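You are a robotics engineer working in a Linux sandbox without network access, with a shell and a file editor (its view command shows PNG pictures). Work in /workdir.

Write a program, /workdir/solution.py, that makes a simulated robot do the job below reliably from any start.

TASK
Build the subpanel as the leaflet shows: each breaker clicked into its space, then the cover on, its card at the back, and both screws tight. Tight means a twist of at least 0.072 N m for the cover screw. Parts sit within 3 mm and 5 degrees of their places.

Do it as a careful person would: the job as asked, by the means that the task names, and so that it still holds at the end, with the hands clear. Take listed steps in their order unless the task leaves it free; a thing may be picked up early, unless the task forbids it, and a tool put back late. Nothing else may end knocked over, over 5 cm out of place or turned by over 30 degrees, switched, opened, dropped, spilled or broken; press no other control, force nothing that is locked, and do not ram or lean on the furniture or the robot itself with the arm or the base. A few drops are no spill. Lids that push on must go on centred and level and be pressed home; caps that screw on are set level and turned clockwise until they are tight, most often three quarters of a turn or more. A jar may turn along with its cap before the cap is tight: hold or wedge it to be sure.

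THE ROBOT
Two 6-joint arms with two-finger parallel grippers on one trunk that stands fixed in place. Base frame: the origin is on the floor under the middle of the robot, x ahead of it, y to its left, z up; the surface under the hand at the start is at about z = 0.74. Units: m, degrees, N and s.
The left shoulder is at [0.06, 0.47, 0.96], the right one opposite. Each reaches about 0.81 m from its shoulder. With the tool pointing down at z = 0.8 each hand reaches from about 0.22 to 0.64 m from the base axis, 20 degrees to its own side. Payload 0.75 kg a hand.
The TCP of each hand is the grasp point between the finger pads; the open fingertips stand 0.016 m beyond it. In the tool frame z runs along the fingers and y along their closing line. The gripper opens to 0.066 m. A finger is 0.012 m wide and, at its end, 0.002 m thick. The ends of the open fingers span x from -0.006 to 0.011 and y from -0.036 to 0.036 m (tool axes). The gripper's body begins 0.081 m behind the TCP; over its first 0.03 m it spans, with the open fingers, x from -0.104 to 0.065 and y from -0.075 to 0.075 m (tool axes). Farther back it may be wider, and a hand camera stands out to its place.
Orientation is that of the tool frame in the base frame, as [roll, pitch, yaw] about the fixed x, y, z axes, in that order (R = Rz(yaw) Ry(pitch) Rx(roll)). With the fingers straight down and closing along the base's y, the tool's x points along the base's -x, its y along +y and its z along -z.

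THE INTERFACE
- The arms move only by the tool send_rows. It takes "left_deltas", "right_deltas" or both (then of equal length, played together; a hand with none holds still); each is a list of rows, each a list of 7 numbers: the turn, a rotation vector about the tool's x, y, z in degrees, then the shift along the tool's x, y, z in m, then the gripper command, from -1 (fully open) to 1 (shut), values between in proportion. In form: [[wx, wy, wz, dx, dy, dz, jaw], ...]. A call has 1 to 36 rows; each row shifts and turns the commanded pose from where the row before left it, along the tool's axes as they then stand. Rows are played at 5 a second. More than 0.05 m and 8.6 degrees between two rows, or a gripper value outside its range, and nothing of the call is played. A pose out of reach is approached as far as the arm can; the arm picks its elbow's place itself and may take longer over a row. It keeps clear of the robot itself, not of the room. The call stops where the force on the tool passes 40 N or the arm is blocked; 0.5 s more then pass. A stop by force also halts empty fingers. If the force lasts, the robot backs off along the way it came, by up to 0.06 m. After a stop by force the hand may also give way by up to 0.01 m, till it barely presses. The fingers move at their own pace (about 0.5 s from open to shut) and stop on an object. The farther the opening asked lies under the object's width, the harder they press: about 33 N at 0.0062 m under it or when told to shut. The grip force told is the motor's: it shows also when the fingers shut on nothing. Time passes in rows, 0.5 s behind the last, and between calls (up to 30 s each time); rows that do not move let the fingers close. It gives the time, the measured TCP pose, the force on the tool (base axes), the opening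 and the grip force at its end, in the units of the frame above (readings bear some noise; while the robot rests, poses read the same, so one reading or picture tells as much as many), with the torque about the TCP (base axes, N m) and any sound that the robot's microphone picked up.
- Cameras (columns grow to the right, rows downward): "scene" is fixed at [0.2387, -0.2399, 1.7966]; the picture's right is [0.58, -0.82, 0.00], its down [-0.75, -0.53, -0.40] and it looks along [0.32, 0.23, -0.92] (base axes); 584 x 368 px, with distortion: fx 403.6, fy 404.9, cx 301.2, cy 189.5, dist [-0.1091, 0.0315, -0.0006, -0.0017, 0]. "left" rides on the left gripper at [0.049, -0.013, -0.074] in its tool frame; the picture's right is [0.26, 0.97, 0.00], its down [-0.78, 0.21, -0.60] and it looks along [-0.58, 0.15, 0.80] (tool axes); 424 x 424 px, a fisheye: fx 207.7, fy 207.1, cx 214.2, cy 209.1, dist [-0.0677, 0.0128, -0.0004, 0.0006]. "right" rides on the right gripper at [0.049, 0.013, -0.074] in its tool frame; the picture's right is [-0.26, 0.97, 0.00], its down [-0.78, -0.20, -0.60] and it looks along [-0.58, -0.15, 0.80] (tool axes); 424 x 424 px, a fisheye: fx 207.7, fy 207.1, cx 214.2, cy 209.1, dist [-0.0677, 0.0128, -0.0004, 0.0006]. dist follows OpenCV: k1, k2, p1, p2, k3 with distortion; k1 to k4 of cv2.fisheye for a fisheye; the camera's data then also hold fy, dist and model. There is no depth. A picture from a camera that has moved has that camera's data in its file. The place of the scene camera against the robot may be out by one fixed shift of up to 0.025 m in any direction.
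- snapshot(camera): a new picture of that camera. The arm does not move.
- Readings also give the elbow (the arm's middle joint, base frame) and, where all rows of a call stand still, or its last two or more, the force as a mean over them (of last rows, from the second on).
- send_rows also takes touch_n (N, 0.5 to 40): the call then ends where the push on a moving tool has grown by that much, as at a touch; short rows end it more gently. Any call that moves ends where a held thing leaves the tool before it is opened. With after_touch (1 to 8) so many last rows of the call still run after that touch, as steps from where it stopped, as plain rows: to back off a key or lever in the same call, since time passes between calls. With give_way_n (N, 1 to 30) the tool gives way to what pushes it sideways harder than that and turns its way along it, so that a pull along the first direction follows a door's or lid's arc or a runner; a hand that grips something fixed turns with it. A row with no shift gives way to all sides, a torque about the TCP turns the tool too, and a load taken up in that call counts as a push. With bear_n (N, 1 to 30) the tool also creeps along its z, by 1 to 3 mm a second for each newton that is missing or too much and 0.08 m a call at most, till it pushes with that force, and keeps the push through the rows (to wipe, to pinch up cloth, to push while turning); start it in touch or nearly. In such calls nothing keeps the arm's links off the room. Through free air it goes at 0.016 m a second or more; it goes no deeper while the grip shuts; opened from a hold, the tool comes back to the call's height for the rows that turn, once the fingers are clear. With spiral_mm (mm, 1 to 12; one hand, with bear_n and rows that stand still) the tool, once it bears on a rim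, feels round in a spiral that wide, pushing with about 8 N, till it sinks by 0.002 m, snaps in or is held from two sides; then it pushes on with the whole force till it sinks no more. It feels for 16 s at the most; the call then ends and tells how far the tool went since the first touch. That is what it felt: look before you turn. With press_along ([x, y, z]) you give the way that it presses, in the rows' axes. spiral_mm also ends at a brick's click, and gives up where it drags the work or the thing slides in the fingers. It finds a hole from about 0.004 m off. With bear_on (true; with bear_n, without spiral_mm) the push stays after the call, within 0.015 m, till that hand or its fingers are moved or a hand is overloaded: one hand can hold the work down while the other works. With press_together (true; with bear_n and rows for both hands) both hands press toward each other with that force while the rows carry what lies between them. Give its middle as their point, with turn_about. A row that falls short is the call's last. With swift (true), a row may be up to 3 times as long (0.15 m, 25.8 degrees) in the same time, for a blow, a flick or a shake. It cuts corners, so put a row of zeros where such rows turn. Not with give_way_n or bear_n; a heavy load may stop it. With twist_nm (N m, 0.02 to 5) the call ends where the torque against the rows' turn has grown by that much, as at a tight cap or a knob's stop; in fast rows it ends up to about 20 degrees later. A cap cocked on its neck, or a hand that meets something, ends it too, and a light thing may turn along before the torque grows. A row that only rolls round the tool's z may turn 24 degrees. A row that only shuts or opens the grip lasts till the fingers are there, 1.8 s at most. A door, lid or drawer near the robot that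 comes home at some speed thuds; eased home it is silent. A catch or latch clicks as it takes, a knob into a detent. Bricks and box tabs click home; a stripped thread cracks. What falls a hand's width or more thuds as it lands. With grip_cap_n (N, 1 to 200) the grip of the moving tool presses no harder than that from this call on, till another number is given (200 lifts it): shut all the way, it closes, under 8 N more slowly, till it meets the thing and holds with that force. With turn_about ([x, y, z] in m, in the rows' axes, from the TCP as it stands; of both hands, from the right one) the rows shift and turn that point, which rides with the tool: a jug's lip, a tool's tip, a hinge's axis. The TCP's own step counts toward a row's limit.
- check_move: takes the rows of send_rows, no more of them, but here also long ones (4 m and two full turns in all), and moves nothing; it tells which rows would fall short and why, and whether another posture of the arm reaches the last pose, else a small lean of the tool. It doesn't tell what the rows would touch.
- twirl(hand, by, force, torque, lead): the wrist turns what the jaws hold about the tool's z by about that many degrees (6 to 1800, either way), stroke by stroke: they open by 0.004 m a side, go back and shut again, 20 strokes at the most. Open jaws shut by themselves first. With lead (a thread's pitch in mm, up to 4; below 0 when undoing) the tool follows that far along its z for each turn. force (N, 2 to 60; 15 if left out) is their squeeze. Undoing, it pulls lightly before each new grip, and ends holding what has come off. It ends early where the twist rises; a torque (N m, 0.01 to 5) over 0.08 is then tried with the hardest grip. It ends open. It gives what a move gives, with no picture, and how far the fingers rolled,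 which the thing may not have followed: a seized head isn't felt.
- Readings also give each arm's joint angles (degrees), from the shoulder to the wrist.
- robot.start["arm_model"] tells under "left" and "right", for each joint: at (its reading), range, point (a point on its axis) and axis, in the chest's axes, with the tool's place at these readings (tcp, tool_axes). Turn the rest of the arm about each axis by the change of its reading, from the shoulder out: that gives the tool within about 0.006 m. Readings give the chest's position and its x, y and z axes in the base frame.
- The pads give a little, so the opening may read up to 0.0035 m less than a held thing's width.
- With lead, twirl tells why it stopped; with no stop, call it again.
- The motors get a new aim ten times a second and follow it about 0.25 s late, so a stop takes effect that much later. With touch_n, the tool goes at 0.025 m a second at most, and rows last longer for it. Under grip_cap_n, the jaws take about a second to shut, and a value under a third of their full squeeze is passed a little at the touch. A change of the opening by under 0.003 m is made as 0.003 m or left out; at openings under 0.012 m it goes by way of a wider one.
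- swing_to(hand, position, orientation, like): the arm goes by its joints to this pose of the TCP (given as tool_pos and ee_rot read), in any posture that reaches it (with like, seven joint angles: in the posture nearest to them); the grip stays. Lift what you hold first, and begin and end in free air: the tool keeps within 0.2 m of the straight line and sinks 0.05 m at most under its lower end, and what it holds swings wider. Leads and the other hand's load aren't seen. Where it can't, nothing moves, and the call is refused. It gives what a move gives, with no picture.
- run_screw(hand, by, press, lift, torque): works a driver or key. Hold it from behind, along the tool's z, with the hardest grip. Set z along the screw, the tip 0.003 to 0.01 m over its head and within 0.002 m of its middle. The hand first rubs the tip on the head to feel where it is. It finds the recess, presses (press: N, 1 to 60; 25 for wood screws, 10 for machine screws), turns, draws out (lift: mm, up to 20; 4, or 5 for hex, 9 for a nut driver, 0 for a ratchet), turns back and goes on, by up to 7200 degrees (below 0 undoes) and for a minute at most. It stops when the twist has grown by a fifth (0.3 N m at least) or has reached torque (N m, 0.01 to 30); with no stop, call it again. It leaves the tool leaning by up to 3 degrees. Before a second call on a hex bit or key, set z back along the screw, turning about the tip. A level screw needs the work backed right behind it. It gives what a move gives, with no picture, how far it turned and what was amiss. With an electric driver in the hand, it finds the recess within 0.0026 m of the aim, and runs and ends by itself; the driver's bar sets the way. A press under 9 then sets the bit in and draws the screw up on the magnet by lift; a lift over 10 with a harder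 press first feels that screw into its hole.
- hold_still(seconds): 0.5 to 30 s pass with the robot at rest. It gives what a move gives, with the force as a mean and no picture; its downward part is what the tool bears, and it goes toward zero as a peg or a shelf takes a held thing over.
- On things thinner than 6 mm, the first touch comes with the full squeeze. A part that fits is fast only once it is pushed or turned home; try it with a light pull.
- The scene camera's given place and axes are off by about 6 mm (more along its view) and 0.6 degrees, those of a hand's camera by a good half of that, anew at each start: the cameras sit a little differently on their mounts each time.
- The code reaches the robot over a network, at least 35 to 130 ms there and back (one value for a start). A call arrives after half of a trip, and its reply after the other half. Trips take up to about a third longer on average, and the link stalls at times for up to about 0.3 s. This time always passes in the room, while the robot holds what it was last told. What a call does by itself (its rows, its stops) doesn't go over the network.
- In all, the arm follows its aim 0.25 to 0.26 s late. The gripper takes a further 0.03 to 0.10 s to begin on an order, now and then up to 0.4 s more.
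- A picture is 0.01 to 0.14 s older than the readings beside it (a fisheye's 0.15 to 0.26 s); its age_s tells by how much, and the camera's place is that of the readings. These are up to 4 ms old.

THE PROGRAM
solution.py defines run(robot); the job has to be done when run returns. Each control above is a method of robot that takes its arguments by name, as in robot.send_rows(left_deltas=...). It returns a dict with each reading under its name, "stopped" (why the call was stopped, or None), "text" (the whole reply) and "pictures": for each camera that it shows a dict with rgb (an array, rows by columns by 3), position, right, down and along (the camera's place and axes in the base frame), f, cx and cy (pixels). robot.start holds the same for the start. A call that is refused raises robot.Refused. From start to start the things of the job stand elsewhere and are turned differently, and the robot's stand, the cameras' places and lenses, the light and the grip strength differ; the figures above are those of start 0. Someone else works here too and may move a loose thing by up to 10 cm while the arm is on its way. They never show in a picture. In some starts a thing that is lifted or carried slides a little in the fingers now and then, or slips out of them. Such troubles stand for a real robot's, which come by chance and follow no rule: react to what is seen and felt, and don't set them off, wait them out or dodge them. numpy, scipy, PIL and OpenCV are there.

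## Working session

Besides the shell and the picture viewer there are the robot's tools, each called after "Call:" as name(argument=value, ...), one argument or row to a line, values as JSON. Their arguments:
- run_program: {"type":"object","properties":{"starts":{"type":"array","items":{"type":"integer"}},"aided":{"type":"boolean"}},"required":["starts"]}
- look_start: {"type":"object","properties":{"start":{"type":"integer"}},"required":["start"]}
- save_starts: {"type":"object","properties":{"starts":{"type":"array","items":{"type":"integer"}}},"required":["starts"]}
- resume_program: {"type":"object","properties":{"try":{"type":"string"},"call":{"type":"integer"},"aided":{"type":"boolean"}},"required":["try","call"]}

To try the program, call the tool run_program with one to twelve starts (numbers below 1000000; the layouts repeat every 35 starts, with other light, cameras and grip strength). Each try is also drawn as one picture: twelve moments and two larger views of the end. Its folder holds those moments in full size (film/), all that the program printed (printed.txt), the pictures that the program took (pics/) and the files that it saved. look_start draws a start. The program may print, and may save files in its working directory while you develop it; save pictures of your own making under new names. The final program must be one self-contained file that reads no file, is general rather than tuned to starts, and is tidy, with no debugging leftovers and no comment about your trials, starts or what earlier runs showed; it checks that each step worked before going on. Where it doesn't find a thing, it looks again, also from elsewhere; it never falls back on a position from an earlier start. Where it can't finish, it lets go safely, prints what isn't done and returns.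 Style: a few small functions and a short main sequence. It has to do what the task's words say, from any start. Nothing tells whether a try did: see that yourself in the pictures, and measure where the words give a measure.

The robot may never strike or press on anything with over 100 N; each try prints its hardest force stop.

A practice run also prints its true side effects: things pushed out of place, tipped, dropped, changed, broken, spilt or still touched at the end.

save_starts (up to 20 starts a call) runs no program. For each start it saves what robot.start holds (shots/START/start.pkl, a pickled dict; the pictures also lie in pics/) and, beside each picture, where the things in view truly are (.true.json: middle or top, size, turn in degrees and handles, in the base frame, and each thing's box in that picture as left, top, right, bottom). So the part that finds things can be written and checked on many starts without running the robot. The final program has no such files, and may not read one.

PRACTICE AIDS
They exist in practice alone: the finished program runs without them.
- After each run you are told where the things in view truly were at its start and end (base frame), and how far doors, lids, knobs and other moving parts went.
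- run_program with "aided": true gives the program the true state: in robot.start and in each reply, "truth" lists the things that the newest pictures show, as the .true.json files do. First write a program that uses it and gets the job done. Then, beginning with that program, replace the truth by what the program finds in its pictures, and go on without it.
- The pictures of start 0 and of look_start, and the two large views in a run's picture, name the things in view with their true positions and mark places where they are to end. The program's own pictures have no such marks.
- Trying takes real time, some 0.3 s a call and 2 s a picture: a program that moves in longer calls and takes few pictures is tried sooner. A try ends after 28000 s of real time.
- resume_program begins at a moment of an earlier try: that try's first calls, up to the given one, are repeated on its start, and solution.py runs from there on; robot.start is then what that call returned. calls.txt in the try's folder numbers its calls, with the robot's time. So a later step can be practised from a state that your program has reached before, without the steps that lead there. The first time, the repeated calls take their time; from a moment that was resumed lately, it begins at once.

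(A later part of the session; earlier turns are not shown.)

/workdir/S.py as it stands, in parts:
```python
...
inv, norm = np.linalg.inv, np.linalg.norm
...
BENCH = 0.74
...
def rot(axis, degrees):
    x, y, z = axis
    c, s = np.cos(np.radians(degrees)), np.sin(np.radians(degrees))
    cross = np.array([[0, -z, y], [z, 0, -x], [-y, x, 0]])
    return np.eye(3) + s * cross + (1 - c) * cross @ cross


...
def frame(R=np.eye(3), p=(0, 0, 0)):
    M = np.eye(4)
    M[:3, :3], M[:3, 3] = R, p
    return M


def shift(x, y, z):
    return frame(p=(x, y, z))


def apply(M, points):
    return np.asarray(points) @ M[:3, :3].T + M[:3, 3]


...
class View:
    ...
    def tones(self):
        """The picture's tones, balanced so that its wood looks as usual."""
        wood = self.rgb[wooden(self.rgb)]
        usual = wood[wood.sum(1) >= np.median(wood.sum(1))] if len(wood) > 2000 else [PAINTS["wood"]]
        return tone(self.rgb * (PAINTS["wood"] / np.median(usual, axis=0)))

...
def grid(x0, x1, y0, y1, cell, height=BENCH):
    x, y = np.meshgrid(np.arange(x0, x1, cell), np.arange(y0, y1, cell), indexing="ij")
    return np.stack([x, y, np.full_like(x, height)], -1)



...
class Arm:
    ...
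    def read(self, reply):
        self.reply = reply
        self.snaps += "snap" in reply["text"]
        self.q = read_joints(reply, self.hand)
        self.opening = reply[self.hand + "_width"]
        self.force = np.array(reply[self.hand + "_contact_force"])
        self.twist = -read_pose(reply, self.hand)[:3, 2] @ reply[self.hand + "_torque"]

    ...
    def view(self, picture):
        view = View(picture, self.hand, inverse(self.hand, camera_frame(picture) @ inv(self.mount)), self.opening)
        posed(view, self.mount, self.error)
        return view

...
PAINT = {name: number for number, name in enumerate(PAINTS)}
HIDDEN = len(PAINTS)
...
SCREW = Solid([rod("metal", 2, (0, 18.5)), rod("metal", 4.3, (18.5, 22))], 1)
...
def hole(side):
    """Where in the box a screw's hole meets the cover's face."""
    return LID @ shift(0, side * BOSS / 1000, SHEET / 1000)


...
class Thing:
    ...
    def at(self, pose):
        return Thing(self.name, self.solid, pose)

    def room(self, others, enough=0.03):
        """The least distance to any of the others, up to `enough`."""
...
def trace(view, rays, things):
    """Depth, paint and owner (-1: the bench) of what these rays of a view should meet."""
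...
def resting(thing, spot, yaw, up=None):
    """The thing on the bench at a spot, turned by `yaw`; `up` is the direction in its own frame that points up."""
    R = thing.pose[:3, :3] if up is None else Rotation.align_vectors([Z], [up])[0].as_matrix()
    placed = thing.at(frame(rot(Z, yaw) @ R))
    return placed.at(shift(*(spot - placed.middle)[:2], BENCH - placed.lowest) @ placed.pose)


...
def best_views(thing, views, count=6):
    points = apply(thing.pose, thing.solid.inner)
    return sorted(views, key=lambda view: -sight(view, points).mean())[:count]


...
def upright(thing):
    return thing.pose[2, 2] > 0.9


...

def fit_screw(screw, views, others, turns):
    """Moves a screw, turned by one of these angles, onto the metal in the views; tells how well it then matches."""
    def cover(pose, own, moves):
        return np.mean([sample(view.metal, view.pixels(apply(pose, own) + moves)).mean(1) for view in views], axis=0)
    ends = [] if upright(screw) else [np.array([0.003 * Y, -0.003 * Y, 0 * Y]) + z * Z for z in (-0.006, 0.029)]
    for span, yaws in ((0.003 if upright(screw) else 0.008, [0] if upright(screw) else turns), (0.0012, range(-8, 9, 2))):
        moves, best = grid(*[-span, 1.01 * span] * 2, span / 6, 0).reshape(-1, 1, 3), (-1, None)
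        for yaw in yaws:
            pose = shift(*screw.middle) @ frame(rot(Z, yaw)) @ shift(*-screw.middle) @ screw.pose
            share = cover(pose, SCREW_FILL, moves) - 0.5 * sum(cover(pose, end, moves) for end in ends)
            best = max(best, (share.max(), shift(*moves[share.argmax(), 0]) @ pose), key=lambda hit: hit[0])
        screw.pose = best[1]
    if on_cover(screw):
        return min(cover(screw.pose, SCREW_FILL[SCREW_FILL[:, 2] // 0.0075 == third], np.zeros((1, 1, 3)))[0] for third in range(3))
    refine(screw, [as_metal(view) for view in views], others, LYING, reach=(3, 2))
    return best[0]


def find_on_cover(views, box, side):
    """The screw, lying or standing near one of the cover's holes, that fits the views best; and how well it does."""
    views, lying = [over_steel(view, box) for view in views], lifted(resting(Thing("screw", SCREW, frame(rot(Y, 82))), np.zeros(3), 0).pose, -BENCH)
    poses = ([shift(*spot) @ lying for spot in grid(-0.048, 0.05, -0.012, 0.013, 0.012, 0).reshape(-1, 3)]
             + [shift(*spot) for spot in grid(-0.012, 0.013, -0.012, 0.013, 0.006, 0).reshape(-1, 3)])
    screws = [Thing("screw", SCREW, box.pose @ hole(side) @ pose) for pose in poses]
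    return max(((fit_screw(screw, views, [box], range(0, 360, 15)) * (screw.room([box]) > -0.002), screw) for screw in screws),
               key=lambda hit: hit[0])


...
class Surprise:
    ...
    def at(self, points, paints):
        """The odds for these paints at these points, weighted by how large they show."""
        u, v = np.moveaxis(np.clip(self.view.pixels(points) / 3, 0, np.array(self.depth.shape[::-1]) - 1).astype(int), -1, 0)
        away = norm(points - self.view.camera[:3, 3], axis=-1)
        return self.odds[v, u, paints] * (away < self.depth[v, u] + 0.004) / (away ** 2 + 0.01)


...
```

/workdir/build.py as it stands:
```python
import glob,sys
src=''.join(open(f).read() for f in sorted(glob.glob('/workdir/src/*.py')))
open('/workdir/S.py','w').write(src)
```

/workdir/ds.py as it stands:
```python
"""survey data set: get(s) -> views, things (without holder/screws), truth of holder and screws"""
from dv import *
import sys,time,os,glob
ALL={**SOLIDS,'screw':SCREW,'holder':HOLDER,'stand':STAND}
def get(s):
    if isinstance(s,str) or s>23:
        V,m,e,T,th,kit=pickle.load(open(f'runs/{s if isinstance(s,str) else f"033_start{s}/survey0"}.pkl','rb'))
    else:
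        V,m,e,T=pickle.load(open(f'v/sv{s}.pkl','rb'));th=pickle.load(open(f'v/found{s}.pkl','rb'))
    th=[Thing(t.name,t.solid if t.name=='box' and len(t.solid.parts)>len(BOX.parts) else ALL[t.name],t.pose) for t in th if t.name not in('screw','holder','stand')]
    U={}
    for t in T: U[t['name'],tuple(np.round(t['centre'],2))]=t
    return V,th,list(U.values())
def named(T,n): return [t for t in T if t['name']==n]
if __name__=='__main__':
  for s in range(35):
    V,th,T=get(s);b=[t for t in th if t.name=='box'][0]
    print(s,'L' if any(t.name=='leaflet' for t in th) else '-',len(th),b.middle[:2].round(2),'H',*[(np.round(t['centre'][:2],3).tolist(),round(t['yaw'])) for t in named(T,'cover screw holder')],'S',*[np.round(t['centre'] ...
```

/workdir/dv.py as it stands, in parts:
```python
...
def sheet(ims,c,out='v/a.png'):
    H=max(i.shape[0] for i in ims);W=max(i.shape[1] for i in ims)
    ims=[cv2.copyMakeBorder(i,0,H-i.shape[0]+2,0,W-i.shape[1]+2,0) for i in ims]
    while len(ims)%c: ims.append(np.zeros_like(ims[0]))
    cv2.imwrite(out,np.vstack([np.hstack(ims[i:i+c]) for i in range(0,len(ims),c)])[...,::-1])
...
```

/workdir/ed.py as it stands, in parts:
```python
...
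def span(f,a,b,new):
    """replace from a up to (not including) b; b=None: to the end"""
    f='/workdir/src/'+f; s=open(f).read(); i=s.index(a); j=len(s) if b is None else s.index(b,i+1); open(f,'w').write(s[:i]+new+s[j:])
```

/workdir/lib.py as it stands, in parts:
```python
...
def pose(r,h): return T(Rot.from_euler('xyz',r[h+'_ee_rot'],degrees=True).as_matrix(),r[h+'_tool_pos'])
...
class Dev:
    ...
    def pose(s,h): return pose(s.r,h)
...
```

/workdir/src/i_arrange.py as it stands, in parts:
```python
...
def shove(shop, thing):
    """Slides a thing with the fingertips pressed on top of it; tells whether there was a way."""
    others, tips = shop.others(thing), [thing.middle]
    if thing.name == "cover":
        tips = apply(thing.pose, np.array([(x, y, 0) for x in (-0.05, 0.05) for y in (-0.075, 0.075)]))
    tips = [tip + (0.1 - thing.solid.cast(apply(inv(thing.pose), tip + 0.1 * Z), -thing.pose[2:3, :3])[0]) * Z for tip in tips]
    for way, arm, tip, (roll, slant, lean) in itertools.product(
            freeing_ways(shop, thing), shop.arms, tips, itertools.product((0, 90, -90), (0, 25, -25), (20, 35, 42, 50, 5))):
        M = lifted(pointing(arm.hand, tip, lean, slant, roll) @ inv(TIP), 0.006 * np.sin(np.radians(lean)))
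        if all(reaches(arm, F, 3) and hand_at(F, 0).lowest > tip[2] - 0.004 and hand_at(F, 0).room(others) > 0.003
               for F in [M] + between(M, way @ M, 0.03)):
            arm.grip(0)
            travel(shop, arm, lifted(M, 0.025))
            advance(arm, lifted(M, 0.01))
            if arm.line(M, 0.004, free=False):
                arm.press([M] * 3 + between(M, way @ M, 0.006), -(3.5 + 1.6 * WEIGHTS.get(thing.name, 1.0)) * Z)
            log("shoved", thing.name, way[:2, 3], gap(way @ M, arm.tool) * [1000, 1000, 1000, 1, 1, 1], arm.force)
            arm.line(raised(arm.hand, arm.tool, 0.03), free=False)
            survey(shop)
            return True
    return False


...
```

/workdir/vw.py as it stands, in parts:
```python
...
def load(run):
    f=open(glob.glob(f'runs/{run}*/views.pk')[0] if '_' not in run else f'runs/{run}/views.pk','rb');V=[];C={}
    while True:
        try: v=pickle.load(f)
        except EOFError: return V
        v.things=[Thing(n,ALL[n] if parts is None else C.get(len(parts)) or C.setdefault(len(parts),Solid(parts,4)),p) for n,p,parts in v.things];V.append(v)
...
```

View /workdir/v/a.png

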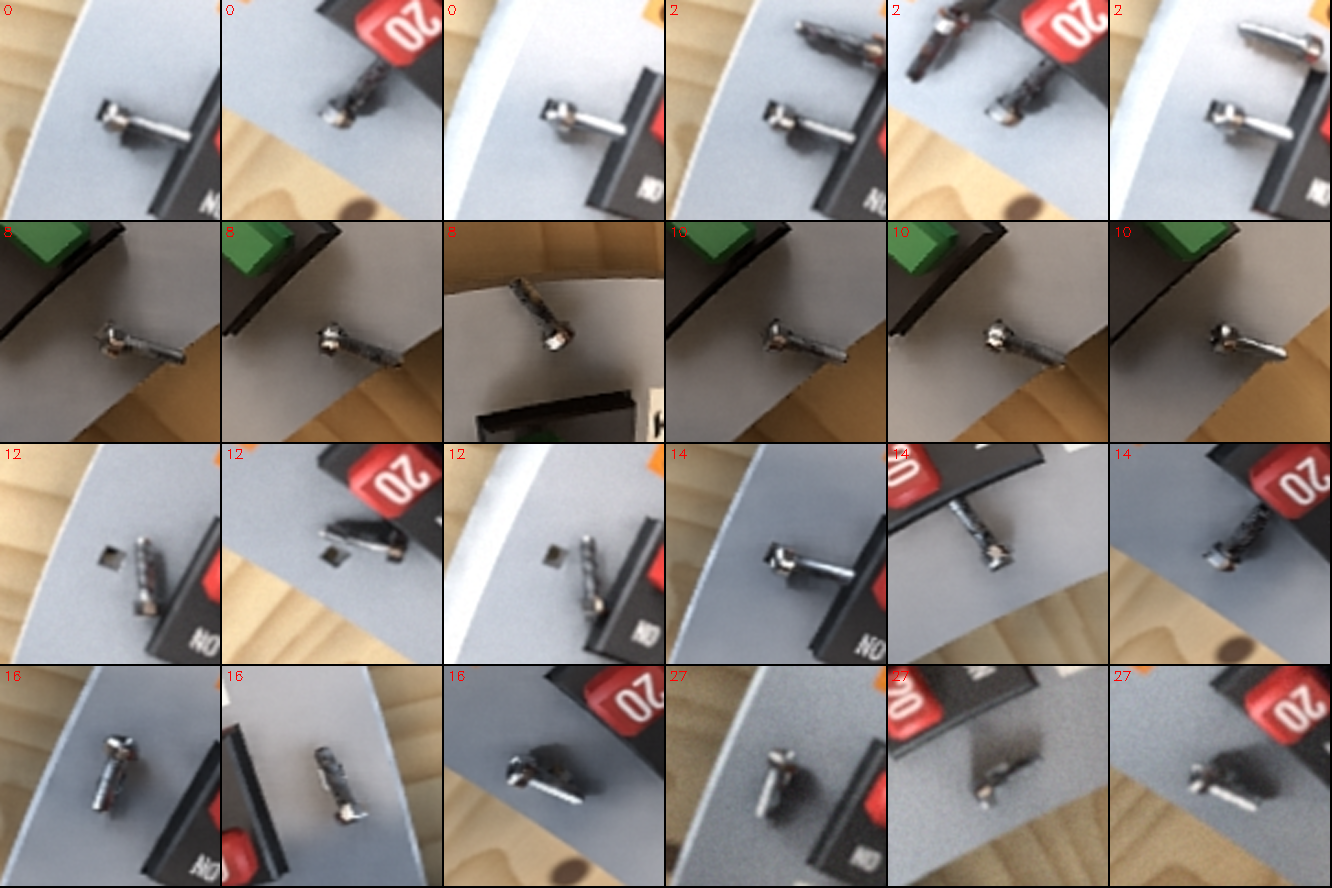

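```bash
cd /workdir && export OMP_NUM_THREADS=1; cat > t_oc3.py <<'E'
from vw import *
import time
sets=pickle.load(open('v/oc.pkl','rb'));ims=[]
def over_steel(view, box):
    pixels = np.stack(np.meshgrid(*[np.arange(0.5, n, 2) for n in view.rgb.shape[1::-1]]), -1)
    rays=view.rays(pixels).reshape(-1, 3)
    depth,paint,_=trace(view, rays, [box])
    spots=apply(inv(box.pose),view.camera[:3,3]+depth[:,None]*rays)
    steel=(paint==PAINT['steel'])|(paint<HIDDEN)&(norm(abs(spots)-hole(1)[:3,3],axis=1)<.005)
    steel = cv2.resize(cv2.erode(np.uint8(steel.reshape(pixels.shape[:2])), np.ones((3, 3))), view.rgb.shape[1::-1])>0
    light, plain = view.tones[..., 0].copy(), copy.copy(view)
    usual=cv2.medianBlur(np.uint8(40*light),31)/40
    light=np.float32(np.where(steel,light,cv2.blur(light*steel,(21,21))/(cv2.blur(np.float32(steel),(21,21))+1e-6)))
    contrast = cv2.GaussianBlur(abs(cv2.GaussianBlur(light, (0, 0), 0.8) - cv2.medianBlur(np.uint8(40 * light), 15) / 40), (0, 0), 1)
    plain.metal = np.float32(np.where(steel, np.clip((contrast - 0.04) / 0.12, 0, 1), 0.35))
    return plain
import S
if len(sys.argv)>1 and sys.argv[1]=='new': S.over_steel=over_steel
for k,(a,g,box,side,T) in enumerate(sets):
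    if 'inspect' in g[0].tag: continue
    t0=time.time();m,s=S.find_on_cover(g,box,side)
    print(k,a,side,round(float(m),2),'up' if upright(s) else 'ly',[((t['centre']-s.middle)*1000).round() for t in T],round(time.time()-t0,1))
    if T and k in (0,8,14,16,27,12):
        h=(box.pose@hole(side))[:3,3]
        for v in g:
            u=np.round(v.pixels(h)).astype(int);H=50;u=np.clip(u,H,423-H);w=S.over_steel(v,box)
            im=cv2.resize(np.uint8(np.dstack([w.metal]*3)*255)[u[1]-H:u[1]+H,u[0]-H:u[0]+H],None,fx=2,fy=2)
            for p in v.pixels(apply(s.pose,SCREW.points[::3])): cv2.circle(im,tuple(np.round((p-u+H)*2).astype(int).tolist()),0,(255,0,0),-1)
            ims.append(im)
sheet(ims,6)
E
rm -f v/a.png; python3 t_oc3.py new
```

```text
0 048_start79 -1 0.53 up [array([ 1.,  1., -9.])] 7.7
1 048_start79 1 0.35 up [] 8.3
2 048_start79 -1 0.64 ly [array([-27.,  -5.,  -1.]), array([-1., -1., -2.])] 8.6
3 048_start79 1 0.35 ly [] 8.6
5 048_start80 -1 0.37 up [] 8.7
6 048_start80 1 0.34 ly [] 8.0
7 048_start80 1 0.35 up [] 7.0
8 048_start80 1 0.62 ly [array([-1., -2., -0.])] 6.4
9 048_start80 1 0.59 ly [array([-2., -2.,  0.])] 6.5
10 048_start80 1 0.59 ly [array([-1., -2., -1.])] 6.6
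11 048_start80 1 0.55 ly [array([-1., -2., -0.])] 8.0
12 048_start84 -1 0.66 ly [array([ 4.,  1., -1.])] 8.1
14 048_start85 -1 0.78 ly [array([ 2.,  0., -1.])] 7.8
15 048_start85 1 0.33 ly [] 7.5
16 048_start85 -1 0.74 ly [array([ 4., -1., -1.])] 8.7
17 048_start85 1 0.34 ly [] 7.5
18 048_start85 -1 0.8 ly [array([ 3., -0., -1.])] 8.6
19 048_start85 1 0.34 ly [] 7.8
20 048_start85 -1 0.76 ly [array([ 3., -1., -1.])] 8.4
21 048_start85 1 0.34 ly [] 6.9
22 048_start85 -1 0.74 ly [array([ 5., -0., -1.])] 7.2
23 048_start85 1 0.34 ly [] 7.5
24 048_start85 -1 0.68 ly [array([ 3., -1., -1.])] 7.5
25 048_start85 1 0.34 ly [] 7.3
27 048_start87 -1 0.75 ly [array([-2., -3., -1.])] 8.1
28 048_start87 1 0.35 ly [] 6.5
29 048_start87 1 0.35 ly [] 6.7
30 048_start87 1 0.35 ly [] 6.8
31 048_start87 1 0.35 ly [] 6.7
32 048_start87 1 0.34 ly [] 7.0
33 048_start87 1 0.34 ly [] 7.2
```

View /workdir/v/a.png

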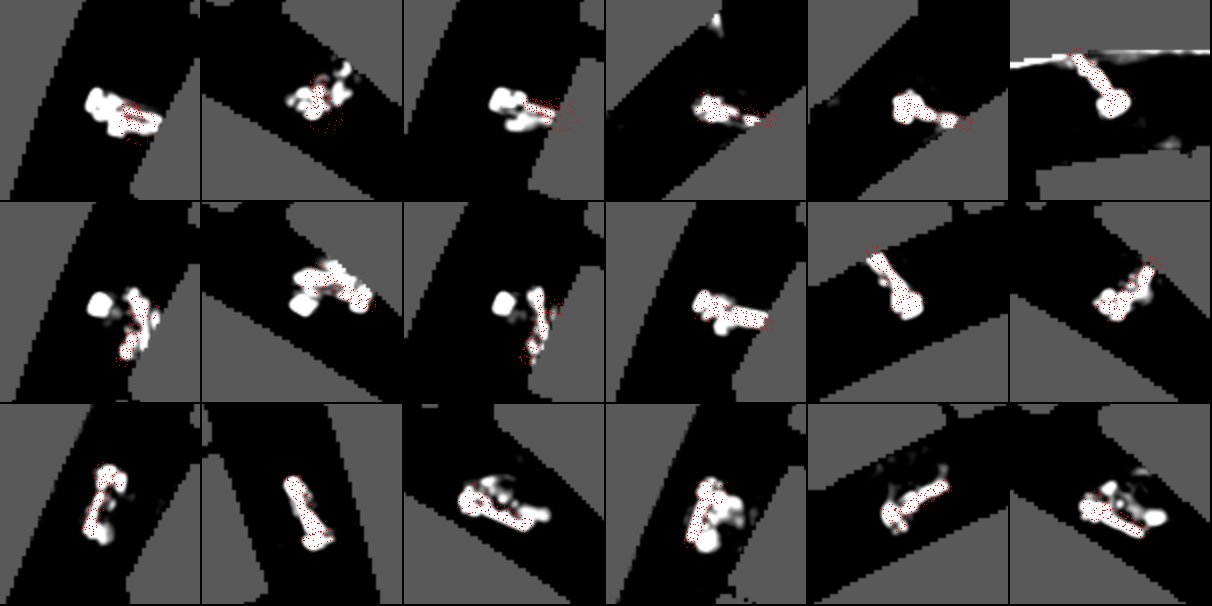

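```bash
cd /workdir && export OMP_NUM_THREADS=1; cat ed.py; python3 - <<'E'
from ed import *
span('src/f_find.py','def over_steel','def fit_screw','''def over_steel(view, box):
    """A view in which metal is whatever shows fine contrast where the bare cover or one of its holes should be."""
    pixels = np.stack(np.meshgrid(*[np.arange(0.5, n, 2) for n in view.rgb.shape[1::-1]]), -1)
    rays = view.rays(pixels).reshape(-1, 3)
    depth, paint, _ = trace(view, rays, [box])
    from_hole = norm(abs(apply(inv(box.pose), view.camera[:3, 3] + depth[:, None] * rays)) - hole(1)[:3, 3], axis=1)
    steel = np.uint8((paint == PAINT["steel"]) | (paint < HIDDEN) & (from_hole < 0.005)).reshape(pixels.shape[:2])
    steel = np.float32(cv2.resize(cv2.erode(steel, np.ones((3, 3))), view.rgb.shape[1::-1]))
    light, plain = view.tones[..., 0] * steel, copy.copy(view)
    light += (1 - steel) * cv2.blur(light, (21, 21)) / (cv2.blur(steel, (21, 21)) + 1e-6)
    fine = cv2.GaussianBlur(light, (0, 0), 0.8) - cv2.medianBlur(np.uint8(40 * light), 15) / 40
    plain.metal = np.float32(np.where(steel, np.clip((cv2.GaussianBlur(abs(fine), (0, 0), 1) - 0.04) / 0.12, 0, 1), 0.3))
    return plain


''')
s=open('src/f_find.py').read();i=s.index('def find_on_cover')
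open('src/f_find.py','w').write(s[:i]+'''def find_on_cover(views, box, side):
    """The screw lying near one of the cover's holes that fits the views best, and how well it does."""
    views, lying = [over_steel(view, box) for view in views], resting(Thing("screw", SCREW, frame(rot(Y, 82))), np.zeros(3), 0)
    screws = [lying.at(box.pose @ hole(side) @ shift(*spot) @ lying.pose)
              for spot in grid(-0.06, 0.062, -0.012, 0.013, 0.012, -BENCH - 0.0005).reshape(-1, 3)]
    return max(((fit_screw(screw, views, [box], range(0, 360, 15)) * (screw.room([box]) > -0.003), screw) for screw in screws),
               key=lambda hit: hit[0])
''')
E
python3 build.py; python3 t_oc3.py old | awk '{print $1,$4,$5,$6,$7,$8,$9}' | tr '\n' ';'; echo; grep -n "def over_steel" -A3 S.py | head; grep -vE "confirm|held|press|down 0|inspect" runs/048_start88/log.txt | cut -c1-210 | tail -32
```

```text
def sub(f,a,b,c=1):
    f='/workdir/src/'+f if '/' not in f and f[1]=='_' else f
    s=open(f).read(); assert s.count(a)>=1,(f,a); assert c==0 or s.count(a)==1,(f,a,s.count(a)); open(f,'w').write(s.replace(a,b))
def span(f,a,b,new):
    """replace from a up to (not including) b; b=None: to the end"""
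    f='/workdir/src/'+f; s=open(f).read(); i=s.index(a); j=len(s) if b is None else s.index(b,i+1); open(f,'w').write(s[:i]+new+s[j:])
0 0.41 up [array([ 1., 2., -9.])];1 0.25 ly [] 7.4  ;2 0.56 ly [array([-1., -2., -1.]), array([25.,;3 0.25 ly [] 6.7  ;5 0.25 ly [] 7.1  ;6 0.25 ly [] 7.8  ;7 0.25 ly [] 7.8  ;8 0.4 up [array([ 5., -8., -8.])];9 0.32 up [array([-2., 2., -7.])] 8.0;10 0.29 up [array([-2., 2., -8.])] 7.4;11 0.29 up [array([-2., 1., -8.])] 7.5;12 0.6 ly [array([ 4., 1., -1.])];14 0.33 up [array([ 3., -4., -8.])];15 0.25 ly [] 7.4  ;16 0.4 up [array([12., 1., -8.])] 7.7;17 0.25 ly [] 6.2  ;18 0.35 up [array([12., 0., -8.])] 7.1;19 0.25 ly [] 7.8  ;20 0.41 up [array([13., -2., -8.])] 7.3;21 0.25 ly [] 6.2  ;22 0.42 up [array([12., -1., -8.])] 6.8;23 0.25 ly [] 7.2  ;24 0.48 ly [array([ 1., 0., -1.])];25 0.25 ly [] 7.2  ;27 0.39 up [array([ 7., -8., -9.])];28 0.25 ly [] 7.4  ;29 0.25 ly [] 7.6  ;30 0.25 ly [] 6.9  ;31 0.25 ly [] 7.6  ;32 0.25 ly [] 7.7  ;33 0.25 ly [] 7.9  ;
968:def over_steel(view, box):
969-    """A view in which metal is whatever shows fine contrast where the bare cover should be."""
970-    pixels = np.stack(np.meshgrid(*[np.arange(0.5, n, 2) for n in view.rgb.shape[1::-1]]), -1)
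971-    steel = trace(view, view.rays(pixels).reshape(-1, 3), [box])[1].reshape(pixels.shape[:2]) == PAINT["steel"]
[717 1382s] twirl [ 0.7  0.1 -0.9] 0.0079 300 [-0.2  0.4 -1.5] 0.01 
[729 1410s] twirl [ 0.6  0.3 -0. ] 0.0074 299 [ 0.2  0.4 -0.4] 0.05 
[741 1445s] twirl [-1.  -0.1 -0.3] 0.0074 300 [-0.8  0.  -1.4] -0.02 
[754 1476s] twirl [ 0.3  0.6 -0.4] 0.0077 300 [-0.   0.8 -1.3] 0.01 
[764 1499s]    !! send_rows stopped in row 17 (right hand): the torque grew by the amount asked; the commanded pose is now the measured one
[764 1499s] twirl [ 0.5 -0.6 -0.3] 0.0076 127 [ 0.5  0.7 -0.7] -0.08 : the torque grew by the amoun
[775 1516s] twirl [0.2 0.  1. ] 0.0 None [ 0.1 -0.1  1.1] -0.01 
[783 1528s] twirl [0.4 0.6 1.3] 0.0 None [0.1 1.  1.3] -0.04 
[794 1550s]    !! send_rows stopped in row 29 (right hand): the torque grew by the amount asked; the commanded pose is now the measured one
[794 1550s] twirl [-0.1  0.6  0.3] 0.0074 226 [-2.3  2.  -0.3] -0.06 : the torque grew by the amoun
[799 1561s] run down screw 2450.2724  v135 truth cover screw [-2.9  1.2 -0.4] tilt 0
[799 1561s] CHECKPOINT in-1
[815 1581s] twirl [-0.   0.4  0.6] 0.0 None [-0.8  1.7  0.7] -0.01 
[829 1599s] twirl [ 0.7 -0.6 -0.9] 0.0 None [ 0.8 -0.8 -1.2] -0.0 
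[841 1615s] twirl [-0.4 -0.3 -1.6] 0.0 None [-1.2 -0.1 -1.4] -0.03 
[850 1627s] twirl [-0.1 -0.8 -1.5] 0.0 None [-0.  -0.8 -1.2] -0.01 
[856 1635s] run down screw 0  v141 truth double breaker [ -4.7 -45.2 -15.4] tilt 0
[856 1635s] SETBACK no screw can be taken
[948 1828s] surveyed ('box', array([ 0.319, -0.172,  0.789])) ('leaflet', array([ 0.865, -0.092,  0.873])) ('driver', array([ 0.284, -0.576,  0.753])) ('stand', array([0.042, 0.   , 0.78 ])) ('holder', array([ 
[948 1828s] SETBACK no screw can be taken
[1037 2017s] surveyed ('box', array([ 0.319, -0.171,  0.79 ])) ('leaflet', array([ 0.865, -0.089,  0.875])) ('driver', array([ 0.284, -0.577,  0.752])) ('stand', array([0.042, 0.   , 0.78 ])) ('holder', array([
[1037 2017s] SETBACK no screw can be taken
[1126 2206s] surveyed ('box', array([ 0.319, -0.172,  0.789])) ('leaflet', array([ 0.865, -0.09 ,  0.874])) ('driver', array([ 0.284, -0.577,  0.752])) ('stand', array([0.042, 0.   , 0.78 ])) ('holder', array([
[1126 2206s] SETBACK no screw can be taken
[1215 2393s] surveyed ('box', array([ 0.319, -0.172,  0.789])) ('leaflet', array([ 0.865, -0.09 ,  0.875])) ('driver', array([ 0.284, -0.578,  0.751])) ('stand', array([0.042, 0.   , 0.78 ])) ('holder', array([
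[1215 2393s] SETBACK no screw can be taken
[1304 2579s] surveyed ('box', array([ 0.319, -0.172,  0.79 ])) ('leaflet', array([ 0.865, -0.09 ,  0.875])) ('driver', array([ 0.284, -0.578,  0.751])) ('stand', array([0.042, 0.   , 0.78 ])) ('holder', array([
[1304 2579s] SETBACK no screw can be taken
[1395 2767s] surveyed ('box', array([ 0.319, -0.172,  0.789])) ('leaflet', array([ 0.865, -0.092,  0.873])) ('driver', array([ 0.283, -0.577,  0.751])) ('stand', array([0.042, 0.   , 0.78 ])) ('holder', array([
[1395 2767s] SETBACK no screw can be taken
[1484 2956s] surveyed ('box', array([ 0.319, -0.171,  0.789])) ('leaflet', array([ 0.865, -0.09 ,  0.875])) ('driver', array([ 0.284, -0.578,  0.751])) ('stand', array([0.042, 0.   , 0.78 ])) ('holder', array([
[1484 2956s] SETBACK no screw can be takenTraceback (most recent call last):
  File "<stdin>", line 2, in <module>
  File "/workdir/ed.py", line 6, in span
    f='/workdir/src/'+f; s=open(f).read(); i=s.index(a); j=len(s) if b is None else s.index(b,i+1); open(f,'w').write(s[:i]+new+s[j:])
                           ~~~~^^^
FileNotFoundError: [Errno 2] No such file or directory: '/workdir/src/src/f_find.py'
```

```bash
cd /workdir && export OMP_NUM_THREADS=1; python3 - <<'E'
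from ed import *
span('f_find.py','def over_steel','def fit_screw','''def over_steel(view, box):
    """A view in which metal is whatever shows fine contrast where the bare cover or one of its holes should be."""
    pixels = np.stack(np.meshgrid(*[np.arange(0.5, n, 2) for n in view.rgb.shape[1::-1]]), -1)
    rays = view.rays(pixels).reshape(-1, 3)
    depth, paint, _ = trace(view, rays, [box])
    from_hole = norm(abs(apply(inv(box.pose), view.camera[:3, 3] + depth[:, None] * rays)) - hole(1)[:3, 3], axis=1)
    steel = np.uint8((paint == PAINT["steel"]) | (paint < HIDDEN) & (from_hole < 0.005)).reshape(pixels.shape[:2])
    steel = np.float32(cv2.resize(cv2.erode(steel, np.ones((3, 3))), view.rgb.shape[1::-1]))
    light, plain = view.tones[..., 0] * steel, copy.copy(view)
    light += (1 - steel) * cv2.blur(light, (21, 21)) / (cv2.blur(steel, (21, 21)) + 1e-6)
    fine = cv2.GaussianBlur(light, (0, 0), 0.8) - cv2.medianBlur(np.uint8(40 * light), 15) / 40
    plain.metal = np.float32(np.where(steel, np.clip((cv2.GaussianBlur(abs(fine), (0, 0), 1) - 0.04) / 0.12, 0, 1), 0.3))
    return plain


''')
span('f_find.py','def find_on_cover',None,'''def find_on_cover(views, box, side):
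    """The screw lying near one of the cover's holes that fits the views best, and how well it does."""
    views, lying = [over_steel(view, box) for view in views], resting(Thing("screw", SCREW, frame(rot(Y, 82))), np.zeros(3), 0)
    screws = [lying.at(box.pose @ hole(side) @ shift(*spot) @ lying.pose)
              for spot in grid(-0.06, 0.062, -0.012, 0.013, 0.012, -BENCH - 0.0005).reshape(-1, 3)]
    return max(((fit_screw(screw, views, [box], range(0, 360, 15)) * (screw.room([box]) > -0.003), screw) for screw in screws),
               key=lambda hit: hit[0])
''')
E
python3 build.py; python3 t_oc3.py old | awk '{print $1,$4,$6,$7,$8}' | tr '\n' ';'; echo; grep surveyed runs/048_start88/log.txt | tail -1;  grep -E "inspect" runs/048_start88/log.txt | tail -7 | cut -c1-150; ls runs/048_start88/ | tr '\n' ' '; cat t_dry.py
```

```text
0 0.29 [array([ 43., -12.,;1 0.3 [] 7.3 ;2 0.65 [array([-27., -5., -1.]),;3 0.3 [] 7.5 ;5 0.3 [] 7.5 ;6 0.3 [] 7.7 ;7 0.3 [] 7.7 ;8 0.6 [array([-1., -2., 0.])];9 0.58 [array([-2., -1., 1.])];10 0.58 [array([-2., -2., -0.])];11 0.54 [array([-2., -2., -0.])];12 0.63 [array([ 3., 0.,;14 0.76 [array([ 2., 0.,;15 0.29 [] 7.4 ;16 0.73 [array([ 6., 0.,;17 0.3 [] 7.3 ;18 0.78 [array([ 3., -0.,;19 0.29 [] 7.7 ;20 0.74 [array([ 3., -1.,;21 0.29 [] 7.9 ;22 0.74 [array([ 5., -0.,;23 0.29 [] 7.9 ;24 0.68 [array([ 3., -1.,;25 0.3 [] 7.5 ;27 0.73 [array([-2., -3., -1.])];28 0.3 [] 7.5 ;29 0.3 [] 7.6 ;30 0.3 [] 7.6 ;31 0.3 [] 7.9 ;32 0.29 [] 7.9 ;33 0.3 [] 7.7 ;
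[1484 2956s] surveyed ('box', array([ 0.319, -0.171,  0.789])) ('leaflet', array([ 0.865, -0.09 ,  0.875])) ('driver', array([ 0.284, -0.578,  0.751])) ('stand', array([0.042, 0.   , 0.78 ])) ('holder', array([ 0.601, -0.382,  0.75 ])) ('screw', array([ 0.818, -0.453,  0.744]))
[1386 2744s] inspect screw 0.0 [-10.6 -10.1   0.    0.    0.   -7.9] v158 truth cover screw [120.4  24.6  65.5] tilt 0
[1395 2767s] inspect screw 0.7864 [  -5.3   20.1   -0.    -0.     0.  -153.3] v159 truth cover screw [-0.4  2.7 -0.5] tilt 82
[1395 2767s] inspect screw 0.7864 [  -5.3   20.1   -0.    -0.     0.  -153.3] v160 truth cover screw [-0.4  2.7 -0.5] tilt 82
[1395 2767s] inspect screw 0.7864 [  -5.3   20.1   -0.    -0.     0.  -153.3] v161 truth cover screw [-0.4  2.7 -0.5] tilt 82
[1484 2956s] inspect screw 0.7598 [  -5.6   21.4   -0.    -0.     0.  -166.2] v162 truth cover screw [-0.2  2.7 -0.5] tilt 82
[1484 2956s] inspect screw 0.7598 [  -5.6   21.4   -0.    -0.     0.  -166.2] v163 truth cover screw [-0.2  2.7 -0.5] tilt 82
[1484 2956s] inspect screw 0.7598 [  -5.6   21.4   -0.    -0.     0.  -166.2] v164 truth cover screw [-0.2  2.7 -0.5] tilt 82
calls.txt cp_0.pkl cp_1.pkl cp_2.pkl cp_3.pkl cp_4.pkl cp_5.pkl cp_6.pkl cp_7.pkl cp_in-1.pkl film film.png log.txt pics printed.txt solution.py survey0.pkl survey1.pkl survey2.pkl survey3.pkl survey4.pkl survey5.pkl survey6.pkl survey7.pkl trace.pk views.pk import dev,S,sys
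from dev import *
from ds import get,named
shop0=dev.restore('046_start53/cp_in-1')
ev=[];E=np.load('v/errors.npy')
def take(shop,arm,t,g): 
    M=t.pose@g.frame;ev.append(f"{np.degrees(np.arcsin(abs(M[:3,1]@t.pose[:3,2]))):.0f}");return g
def put(shop,arm,t,g,p): t.pose=p.pose
S.take,S.put=take,put
S.shove=lambda *a: False
rng=np.random.default_rng(0)
for s in map(int,sys.argv[1:]):
    V,th,T=get(s);h=named(T,'cover screw holder')[0]
    base=[t for t in shop0.things if t.name in('box','driver','stand')]+[t for t in th if t.name=='leaflet']
    base.append(Thing('holder',HOLDER,frame(rot(Z,h['yaw']+90),[*h['centre'][:2],BENCH])))
    c=max((np.array(t['centre']) for t in named(T,'cover screw')),key=lambda c:norm(c[:2]-SHOULDER['right'][:2]))
    for k in range(8):
        res=[]
        for yaw in range(0,360,30):
            shop0.right.error[:6]=E[rng.integers(len(E))]
            sc=resting(Thing('screw',SCREW,frame(rot(Y,82))),c+rng.normal(0,.003,3),yaw)
            shop0.things=[t.at(t.pose) for t in base]+[sc];ev.clear()
            try: S.fetch_screw(shop0);res.append('+'.join(ev) or '-')
            except Setback: res.append('X')
        print(s,*res,flush=True)
```

```bash
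cd /workdir && export OMP_NUM_THREADS=1; sed -i 's/screw.room(\[box\]) > -0.003/screw.room([box]) > -0.006/' src/f_find.py; python3 build.py; grep -E "surveyed" runs/048_start88/log.txt | sed 's/array//g' | grep -oE "^\[[0-9]+|\('screw[^)]*\)" | tr '\n' ' '; echo; grep -E "screw|SETBACK|shoved|!!" runs/048_start88/log.txt | awk '!s[$1$3]++' | head -24 | cut -c1-170; python3 - <<'E'
import json,glob
import numpy as np
for s in range(35):
    T={}
    for f in glob.glob(f'shots/{s}/pics/*scene.true.json'):
        d=json.load(open(f)); d=d if isinstance(d,list) else d.get('things',d)
        r=[(round(float(np.hypot(t['centre'][0]-.06,t['centre'][1]+.47)),2),np.round(t['centre'][:2],2).tolist()) for t in d if t['name']=='cover screw']
        if max([x[0] for x in r]+[0])>.64: print(s,r)
E
```

```text
[122 ('screw', ([ 0.606, -0.521,  0.744]) [948 ('screw', ([ 0.819, -0.453,  0.744]) [1037 ('screw', ([ 0.818, -0.452,  0.744]) [1126 ('screw', ([ 0.818, -0.453,  0.744]) [1215 ('screw', ([ 0.818, -0.452,  0.744]) [1304 ('screw', ([ 0.818, -0.453,  0.744]) [1395 ('screw', ([ 0.818, -0.453,  0.744]) [1484 ('screw', ([ 0.818, -0.453,  0.744]) 
[92 191s] inspect screw 0.0002 [  12.    13.1    0.     0.     0.  -100. ] v0 truth cover screw [ 55.5 -72.8  -0.5] tilt 82
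[102 216s] inspect screw 0.8817 [ 17.9  10.   -0.    0.    0.  173.7] v3 truth cover screw [-0.9  2.7 -0.5] tilt 82
[112 241s] inspect screw 0.0187 [ 1.5  3.1 -0.   0.  -0.   7.6] v6 truth cover screw holder [ -4.   19.6 -11. ] tilt 0
[122 265s] inspect screw 0.0275 [ 5.5  2.9 -0.  -0.  -0.  -5.3] v9 truth cover screw holder [ -5.9 -20.2 -11. ] tilt 0
[122 265s] surveyed ('box', array([ 0.573, -0.052,  0.778])) ('cover', array([0.631, 0.262, 0.755])) ('leaflet', array([ 0.865, -0.089,  0.874])) ('green', array([ 0.673,
[171 370s] confirm driver 0.5285 [-0.8  3.2 -1.2 -0.2  0.  -0.8] v21 truth panel screwdriver [-1.  -3.4  1. ] tilt 0
[180 390s] held driver 0.5976 [ 0.5 -1.6  1.3 -0.1  0.1  0.5] v22 truth panel screwdriver [-3.7  8.9  2.7] tilt 0
[186 398s] confirm driver 0.4137 [ 5.   2.  -2.3  0.4  0.  -1.2] v23 truth panel screwdriver [-2.  8.  1.] tilt 22
[242 501s]    !! send_rows  heard: snap
[269 546s]    !! send_rows  heard: snap
[309 618s]    !! send_rows  heard: snap
[350 684s]    !! send_rows  heard: snap
[402 777s]    !! send_rows  heard: snap
[463 899s]    !! send_rows  heard: snap
[519 983s]    !! send_rows  heard: snap
[636 1188s] run down screw 0  v115 truth single breaker [ -1.8  35.  -15.8] tilt 0
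[646 1216s] inspect screw 0.8694 [-0.3  0.2 -0.   0.  -0.   1.3] v116 truth cover screw [-0.7  2.8 -0.5] tilt 82
[655 1232s] pinched screw 0.0077  v119 truth cover screw [-1.6  2.5 -0.5] tilt 82
[656 1235s] taken screw 0.0077 [  0.3  -2.  -15.3  -0.4  -0.2  -0.5]
[675 1269s] entered screw   v122 truth cover screw [-2.8 -0.1 -2.4] tilt 0
[764 1499s]    !! send_rows stopped in row 17 (right hand): the torque grew by the amount asked; the commanded pose is now the measured one
[794 1550s]    !! send_rows stopped in row 29 (right hand): the torque grew by the amount asked; the commanded pose is now the measured one
[799 1561s] run down screw 2450.2724  v135 truth cover screw [-2.9  1.2 -0.4] tilt 0
[856 1635s] run down screw 0  v141 truth double breaker [ -4.7 -45.2 -15.4] tilt 0
20 [(0.68, [0.74, -0.39])]
```

```bash
cd /workdir && export OMP_NUM_THREADS=1; python3 - <<'E'
from dev import *
from ds import get,named
for s in range(35):
    V,th,T=get(s)
    r=sorted({(round(float(np.hypot(t['centre'][0]-.06,t['centre'][1]+.47)),2),*np.round(t['centre'][:3],2).tolist()) for t in named(T,'cover screw')})
    if len(r)!=2 or r[-1][0]>.62: print(s,r)
for k in (0,1):
    T=pickle.load(open(f'runs/048_start88/survey{k}.pkl','rb'))[3]
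    print({tuple(np.round(t['centre'],3)) for t in T if t['name']=='cover screw'})
E
python3 -c "
import json;d=json.load(open('shots/18/pics/000_scene.true.json'));d=d if isinstance(d,list) else d['things'];print([(t['name'],t['centre']) for t in d if 'screw' in t['name']])"
```

```text
0 [(0.56, 0.61, -0.34, 0.74), (0.68, 0.74, -0.45, 0.74)]
1 [(0.46, 0.5, -0.32, 0.74), (0.66, 0.71, -0.35, 0.74)]
2 [(0.59, 0.65, -0.52, 0.74), (0.66, 0.72, -0.42, 0.74)]
4 [(0.48, 0.54, -0.41, 0.74), (0.66, 0.72, -0.38, 0.74)]
5 [(0.42, 0.48, -0.48, 0.74), (0.64, 0.69, -0.36, 0.74)]
12 [(0.52, 0.54, -0.27, 0.74), (0.67, 0.72, -0.39, 0.74)]
13 [(0.45, 0.5, -0.35, 0.74), (0.66, 0.7, -0.3, 0.74)]
16 [(0.6, 0.65, -0.36, 0.74), (0.65, 0.69, -0.32, 0.74)]
18 [(0.55, 0.6, -0.52, 0.74), (0.7, 0.76, -0.37, 0.74)]
20 [(0.64, 0.69, -0.32, 0.74), (0.68, 0.74, -0.39, 0.74)]
27 [(0.5, 0.56, -0.38, 0.74), (0.64, 0.7, -0.46, 0.74)]
29 [(0.54, 0.58, -0.33, 0.74), (0.63, 0.68, -0.34, 0.76)]
31 [(0.53, 0.55, -0.27, 0.74), (0.65, 0.67, -0.25, 0.74)]
33 [(0.5, 0.54, -0.32, 0.74), (0.65, 0.7, -0.39, 0.74)]
{(np.float64(0.605), np.float64(-0.518), np.float64(0.743)), (np.float64(0.755), np.float64(-0.371), np.float64(0.743)), (np.float64(0.818), np.float64(-0.45), np.float64(0.743))}
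{(np.float64(0.605), np.float64(-0.518), np.float64(0.743)), (np.float64(0.311), np.float64(-0.293), np.float64(0.812)), (np.float64(0.311), np.float64(-0.293), np.float64(0.813)), (np.float64(0.31), np.float64(-0.293), np.float64(0.848)), (np.float64(0.604), np.float64(-0.518), np.float64(0.743)), (np.float64(0.818), np.float64(-0.45), np.float64(0.743)), (np.float64(0.311), np.float64(-0.293), np.float64(0.809)), (np.float64(0.311), np.float64(-0.293), np.float64(0.811)), (np.float64(0.31), np.float64(-0.29), np.float64(0.836)), (np.float64(0.311), np.float64(-0.293), np.float64(0.814)), (np.float64(0.311), np.float64(-0.293), np.float64(0.81))}
[('panel screwdriver', [0.455, -0.038, 0.755])]
```

```bash
cd /workdir && sed -i 's/(20, 35, 42, 50, 5))/(20, 35, 42, 50, 54, 5))/' src/i_arrange.py; grep -E "SETBACK|!!|blocked|Error|confirm (box|cover)|drag" runs/049_start64/log.txt | cut -c1-150 | tail -22; for s in 72 75 80; do echo == $s; grep -E "SETBACK|CHECKP|DROP|drop|Error|shoved|hunt.*v[0-9]*[05] " runs/048_start$s/log.txt | cut -c1-130 | uniq | head -24; done
```

```text
[174 364s] drag lead [-0.02  -0.016  0.   ] [15.3  5.2 -9.9]
[175 364s] confirm box 0.5457 [-4.9 -6.1  0.3  0.1 -0.2 -4.2] v21 truth subpanel box [-4.3  1.5 -0.4] tilt 0
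[176 367s] drag lead [-0.02   -0.0102  0.    ] [11.9 14.2  1.6]
[177 367s] confirm box 0.07 [0. 0. 0. 0. 0. 0.] v22 truth subpanel box [ 2.1  9.  -0. ] tilt 0
[177 367s] SETBACK the box is not where it was
[179 370s]    !! send_rows stopped in row 6 (left hand): the arm was blocked; the commanded pose is now the measured one
[281 583s] confirm box 0.5991 [ 2.7  1.2 -0.1 -0.2  1.6 -1.8] v29 truth subpanel box [-7.  -0.2 -0.2] tilt 0
[290 595s] drag lead [ 0.0065 -0.0037 -0.    ] [-1.7 18.  -5.9]
[291 595s] confirm box 0.3626 [ 1.8  1.7 -0.3 -0.1  1.1  0.4] v30 truth subpanel box [-8.  -1.2  0.2] tilt 0
[292 596s] drag lead [ 0.011 -0.006 -0.   ] [-3.8 21.9  6.7]
[293 596s] confirm box 0.3552 [-0.1  0.3 -0.3 -0.2  1.1  0.3] v31 truth subpanel box [-8.1 -0.8  0.2] tilt 0
[294 598s] drag lead [ 0.0134 -0.0066 -0.    ] [-9.1 14.9  5.8]
[295 598s] confirm box 0.415 [-2.6 -0.8  0.8 -0.1 -0.3  1.6] v32 truth subpanel box [-4.  -0.2 -0.8] tilt 0
[296 599s] drag lead [ 0.0113 -0.0052 -0.    ] [-7.4 14.1 -5. ]
[297 599s] confirm box 0.4144 [ 2.   0.9 -0.2 -0.2  1.1 -1.4] v33 truth subpanel box [-7.7 -0.4  0.1] tilt 0
[301 604s] confirm box 0.6122 [-2.3 -0.5  0.8  0.2 -1.3  1.3] v34 truth subpanel box [-4.6 -0.9 -0.7] tilt 0
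[305 618s] confirm cover 0.6848 [ 0.5 -0.  -0.3 -0.1 -0.1 -0. ] v35 truth panel cover [-6.3 -0.9  0.6] tilt 0
[309 625s] drag lead [ 0.0012 -0.0003  0.    ] [ 3.7 -1.  -6.5]
[310 625s] confirm cover 0.1013 [ 1.7  1.  -0.3 -0.1 -0.2  0.1] v36 truth panel cover [-6.6 -0.9  1.5] tilt 0
[311 627s] drag lead [ 0.0009 -0.0001  0.    ] [ 6.8 -4.3 -6.6]
[312 627s] confirm cover 0.07 [0. 0. 0. 0. 0. 0.] v37 truth panel cover [-6.  -0.7  0.2] tilt 0
[312 627s] SETBACK the cover is not where it was
== 72
[128 282s] SETBACK something is in the right hand's way
[265 564s] SETBACK the right arm was stopped on its way
[426 868s] CHECKPOINT 0
[479 964s] CHECKPOINT 1
[510 1010s] CHECKPOINT 2
[549 1096s] SETBACK the right arm was stopped on its way
[660 1324s] SETBACK the yellow is not in the fingers
[769 1551s] SETBACK the yellow is not in the fingers
[927 1862s] CHECKPOINT 3
[947 1902s] SETBACK the right arm was stopped on its way
[1042 2081s] hunt red 0.3648  v105 truth single breaker [ 2.8 -6.5  0.4] tilt 89
[1079 2214s] SETBACK the right arm was stopped on its way
[1175 2400s] hunt red 0.4684  v120 truth single breaker [ 2.6 -6.1 -1.2] tilt 90
[1199 2474s] shoved red [-0.0779 -0.045 ] [-0.7598 -1.3684 -0.1383 -0.0202 -0.1655  0.2942] [ 4.9  4.9 -2.8]
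[1290 2647s] hunt red 0.5689  v130 truth single breaker [ 2.5 -6.4 -0.1] tilt 90
[1314 2717s] shoved red [-0.0869 -0.0233] [-0.5245 -2.946  -3.3174 -0.5432 -0.1444 -0.083 ] [ 5.1  3.5 -1.9]
[1405 2889s] hunt red 0.5735  v140 truth single breaker [ 2.8 -6.1 -0.1] tilt 90
[1428 2957s] shoved red [-0.0354 -0.0354] [-1.5819 -3.5124 -3.5627 -0.563   0.1243 -0.2101] [ 4.3  4.5 -2.7]
[1524 3149s] hunt red 0.416  v150 truth single breaker [ 2.8 -3.9 -1.7] tilt 90
[1551 3227s] SETBACK something is in the right hand's way
[1649 3422s] hunt red 0.5013  v160 truth single breaker [ 2.8 -6.1 -1.3] tilt 90
[1674 3501s] shoved red [-0.0354 -0.0354] [ 0.8945 -1.0148 -2.1276 -0.3469  0.2088 -0.3287] [ 4.5  3.9 -1.6]
[1770 3689s] hunt red 0.506  v170 truth single breaker [ 3.3 -5.7 -1.3] tilt 90
[1795 3769s] shoved red [-0.0354 -0.0354] [-0.0775 -0.1464 -2.5365 -0.1467  0.4119 -0.0292] [ 4.   4.9 -2.6]
== 75
[246 469s] CHECKPOINT 0
[274 509s] CHECKPOINT 1
[301 559s] FORCED DROP blue [ 0.3529 -0.1354  0.9268] 0.0
[301 559s] SETBACK forced drop
[412 790s] hunt blue 0.4843  v50 truth single breaker [1.7 4.4 1.2] tilt 0
[475 908s] CHECKPOINT 2
[483 932s] SETBACK the left arm was stopped on its way
[584 1141s] SETBACK no yellow breaker can be taken
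[681 1339s] SETBACK no yellow breaker can be taken
[778 1534s] SETBACK no yellow breaker can be taken
[875 1731s] SETBACK no yellow breaker can be taken
[972 1926s] SETBACK no yellow breaker can be taken
[1069 2122s] SETBACK no yellow breaker can be taken
[1166 2319s] SETBACK no yellow breaker can be taken
== 80
[231 463s] CHECKPOINT 0
[274 530s] CHECKPOINT 1
[323 606s] CHECKPOINT 2
[370 692s] CHECKPOINT 3
[415 763s] CHECKPOINT 4
[477 878s] CHECKPOINT 5
[533 988s] CHECKPOINT 6
[571 1055s] FORCED DROP cover [ 0.3004 -0.0635  0.8989] 0.0
[571 1055s] SETBACK forced drop
[664 1234s] hunt cover 0.6682  v105 truth panel cover [-0.2 -1.8  1.5] tilt 8
[726 1351s] CHECKPOINT 7
[775 1469s] FORCED DROP screw [ 0.3387 -0.293   0.857 ] 0.0
[775 1469s] SETBACK forced drop
[1090 2132s] CHECKPOINT in-1
[1135 2188s] SETBACK no screw can be taken
[1298 2477s] SETBACK no screw can be taken
[1481 2799s] SETBACK the screw is not in its hole
[1644 3086s] SETBACK no screw can be taken
[1806 3366s] SETBACK no screw can be taken
[1965 3644s] SETBACK no screw can be taken
[2122 3918s] SETBACK no screw can be taken
```

```bash
cd /workdir && export OMP_NUM_THREADS=1; for s in 72 75; do grep surveyed runs/048_start$s/log.txt | tail -1 | sed 's/array//g;s/[() ]\+/ /g' ; done; grep -E "SETBACK|hunt|!!" runs/048_start75/log.txt | sed -n '12,24p' | cut -c1-170; rm -f v/a.png; python3 - <<'E'
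from vw import *
V=load('048_start72');ims=[V[k].rgb for k in (158,160)]
W=pickle.load(open('runs/048_start75/survey3.pkl','rb'));T={t['name']+str(np.round(t['centre'],2)):t for t in W[3] if 'breaker' in t['name']};print([(k,t['tilt']) for k,t in T.items()])
y=[t for t in W[4] if t.name=='yellow']
if y:
    print(y[0].pose.round(3));ims+=[v.rgb for v in best_views(y[0],W[0],2)]
sheet([cv2.resize(i,(380,380)) for i in ims],4)
E
```

```text
[2283 4845s] surveyed 'box', [ 0.32 , -0.092, 0.788] 'cover', [0.709, 0.286, 0.755] 'leaflet', [ 0.82 , -0.147, 0.875] 'blue', [0.391, 0.314, 0.751] 'red', [0.52 , 0.318, 0.781] 'driver', [ 0.276, -0.578, 0.748] 'stand', [0.042, 0. , 0.78 ] 'red', [ 0.329, -0.162, 0.781] 'holder', [ 0.601, -0.418, 0.75 ] 'screw', [ 0.651, -0.505, 0.744] 'screw', [ 0.717, -0.405, 0.744] 
[1166 2319s] surveyed 'box', [ 0.322, -0.089, 0.788] 'cover', [0.706, 0.275, 0.756] 'leaflet', [ 0.832, -0.113, 0.877] 'red', [ 0.389, -0.379, 0.751] 'blue', [0.345, 0.322, 0.753] 'yellow', [0.682, 0.014, 0.778] 'red', [0.32 , 0.181, 0.781] 'driver', [ 0.274, -0.58 , 0.749] 'stand', [0.042, 0. , 0.78 ] 'holder', [ 0.594, -0.388, 0.75 ] 'screw', [ 0.686, -0.372, 0.744] 'screw', [ 0.472, -0.487, 0.744] 
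[412 790s] hunt blue 0.4843  v52 truth single breaker [1.7 4.4 1.2] tilt 0
[471 903s]    !! send_rows  heard: snap
[483 932s]    !! send_rows stopped in row 35 (left hand): the held thing left the tool; the commanded pose is now the measured one heard: thud
[483 932s] SETBACK the left arm was stopped on its way
[584 1141s] SETBACK no yellow breaker can be taken
[681 1339s] SETBACK no yellow breaker can be taken
[778 1534s] SETBACK no yellow breaker can be taken
[875 1731s] SETBACK no yellow breaker can be taken
[972 1926s] SETBACK no yellow breaker can be taken
[1069 2122s] SETBACK no yellow breaker can be taken
[1166 2319s] SETBACK no yellow breaker can be taken
[('double breaker[ 0.33 -0.01  0.79]', 0), ('single breaker[0.32 0.19 0.78]', 0), ('single breaker[ 0.32 -0.07  0.79]', 0), ('single breaker[0.68 0.02 0.78]', 90), ('single breaker[ 0.32 -0.05  0.79]', 0), ('single breaker[0.34 0.33 0.75]', 90), ('single breaker[ 0.39 -0.37  0.75]', 90)]
[[ 0.004  0.066 -0.998  0.722]
 [-0.002 -0.998 -0.066  0.017]
 [-1.     0.002 -0.004  0.778]
 [ 0.     0.     0.     1.   ]]
```

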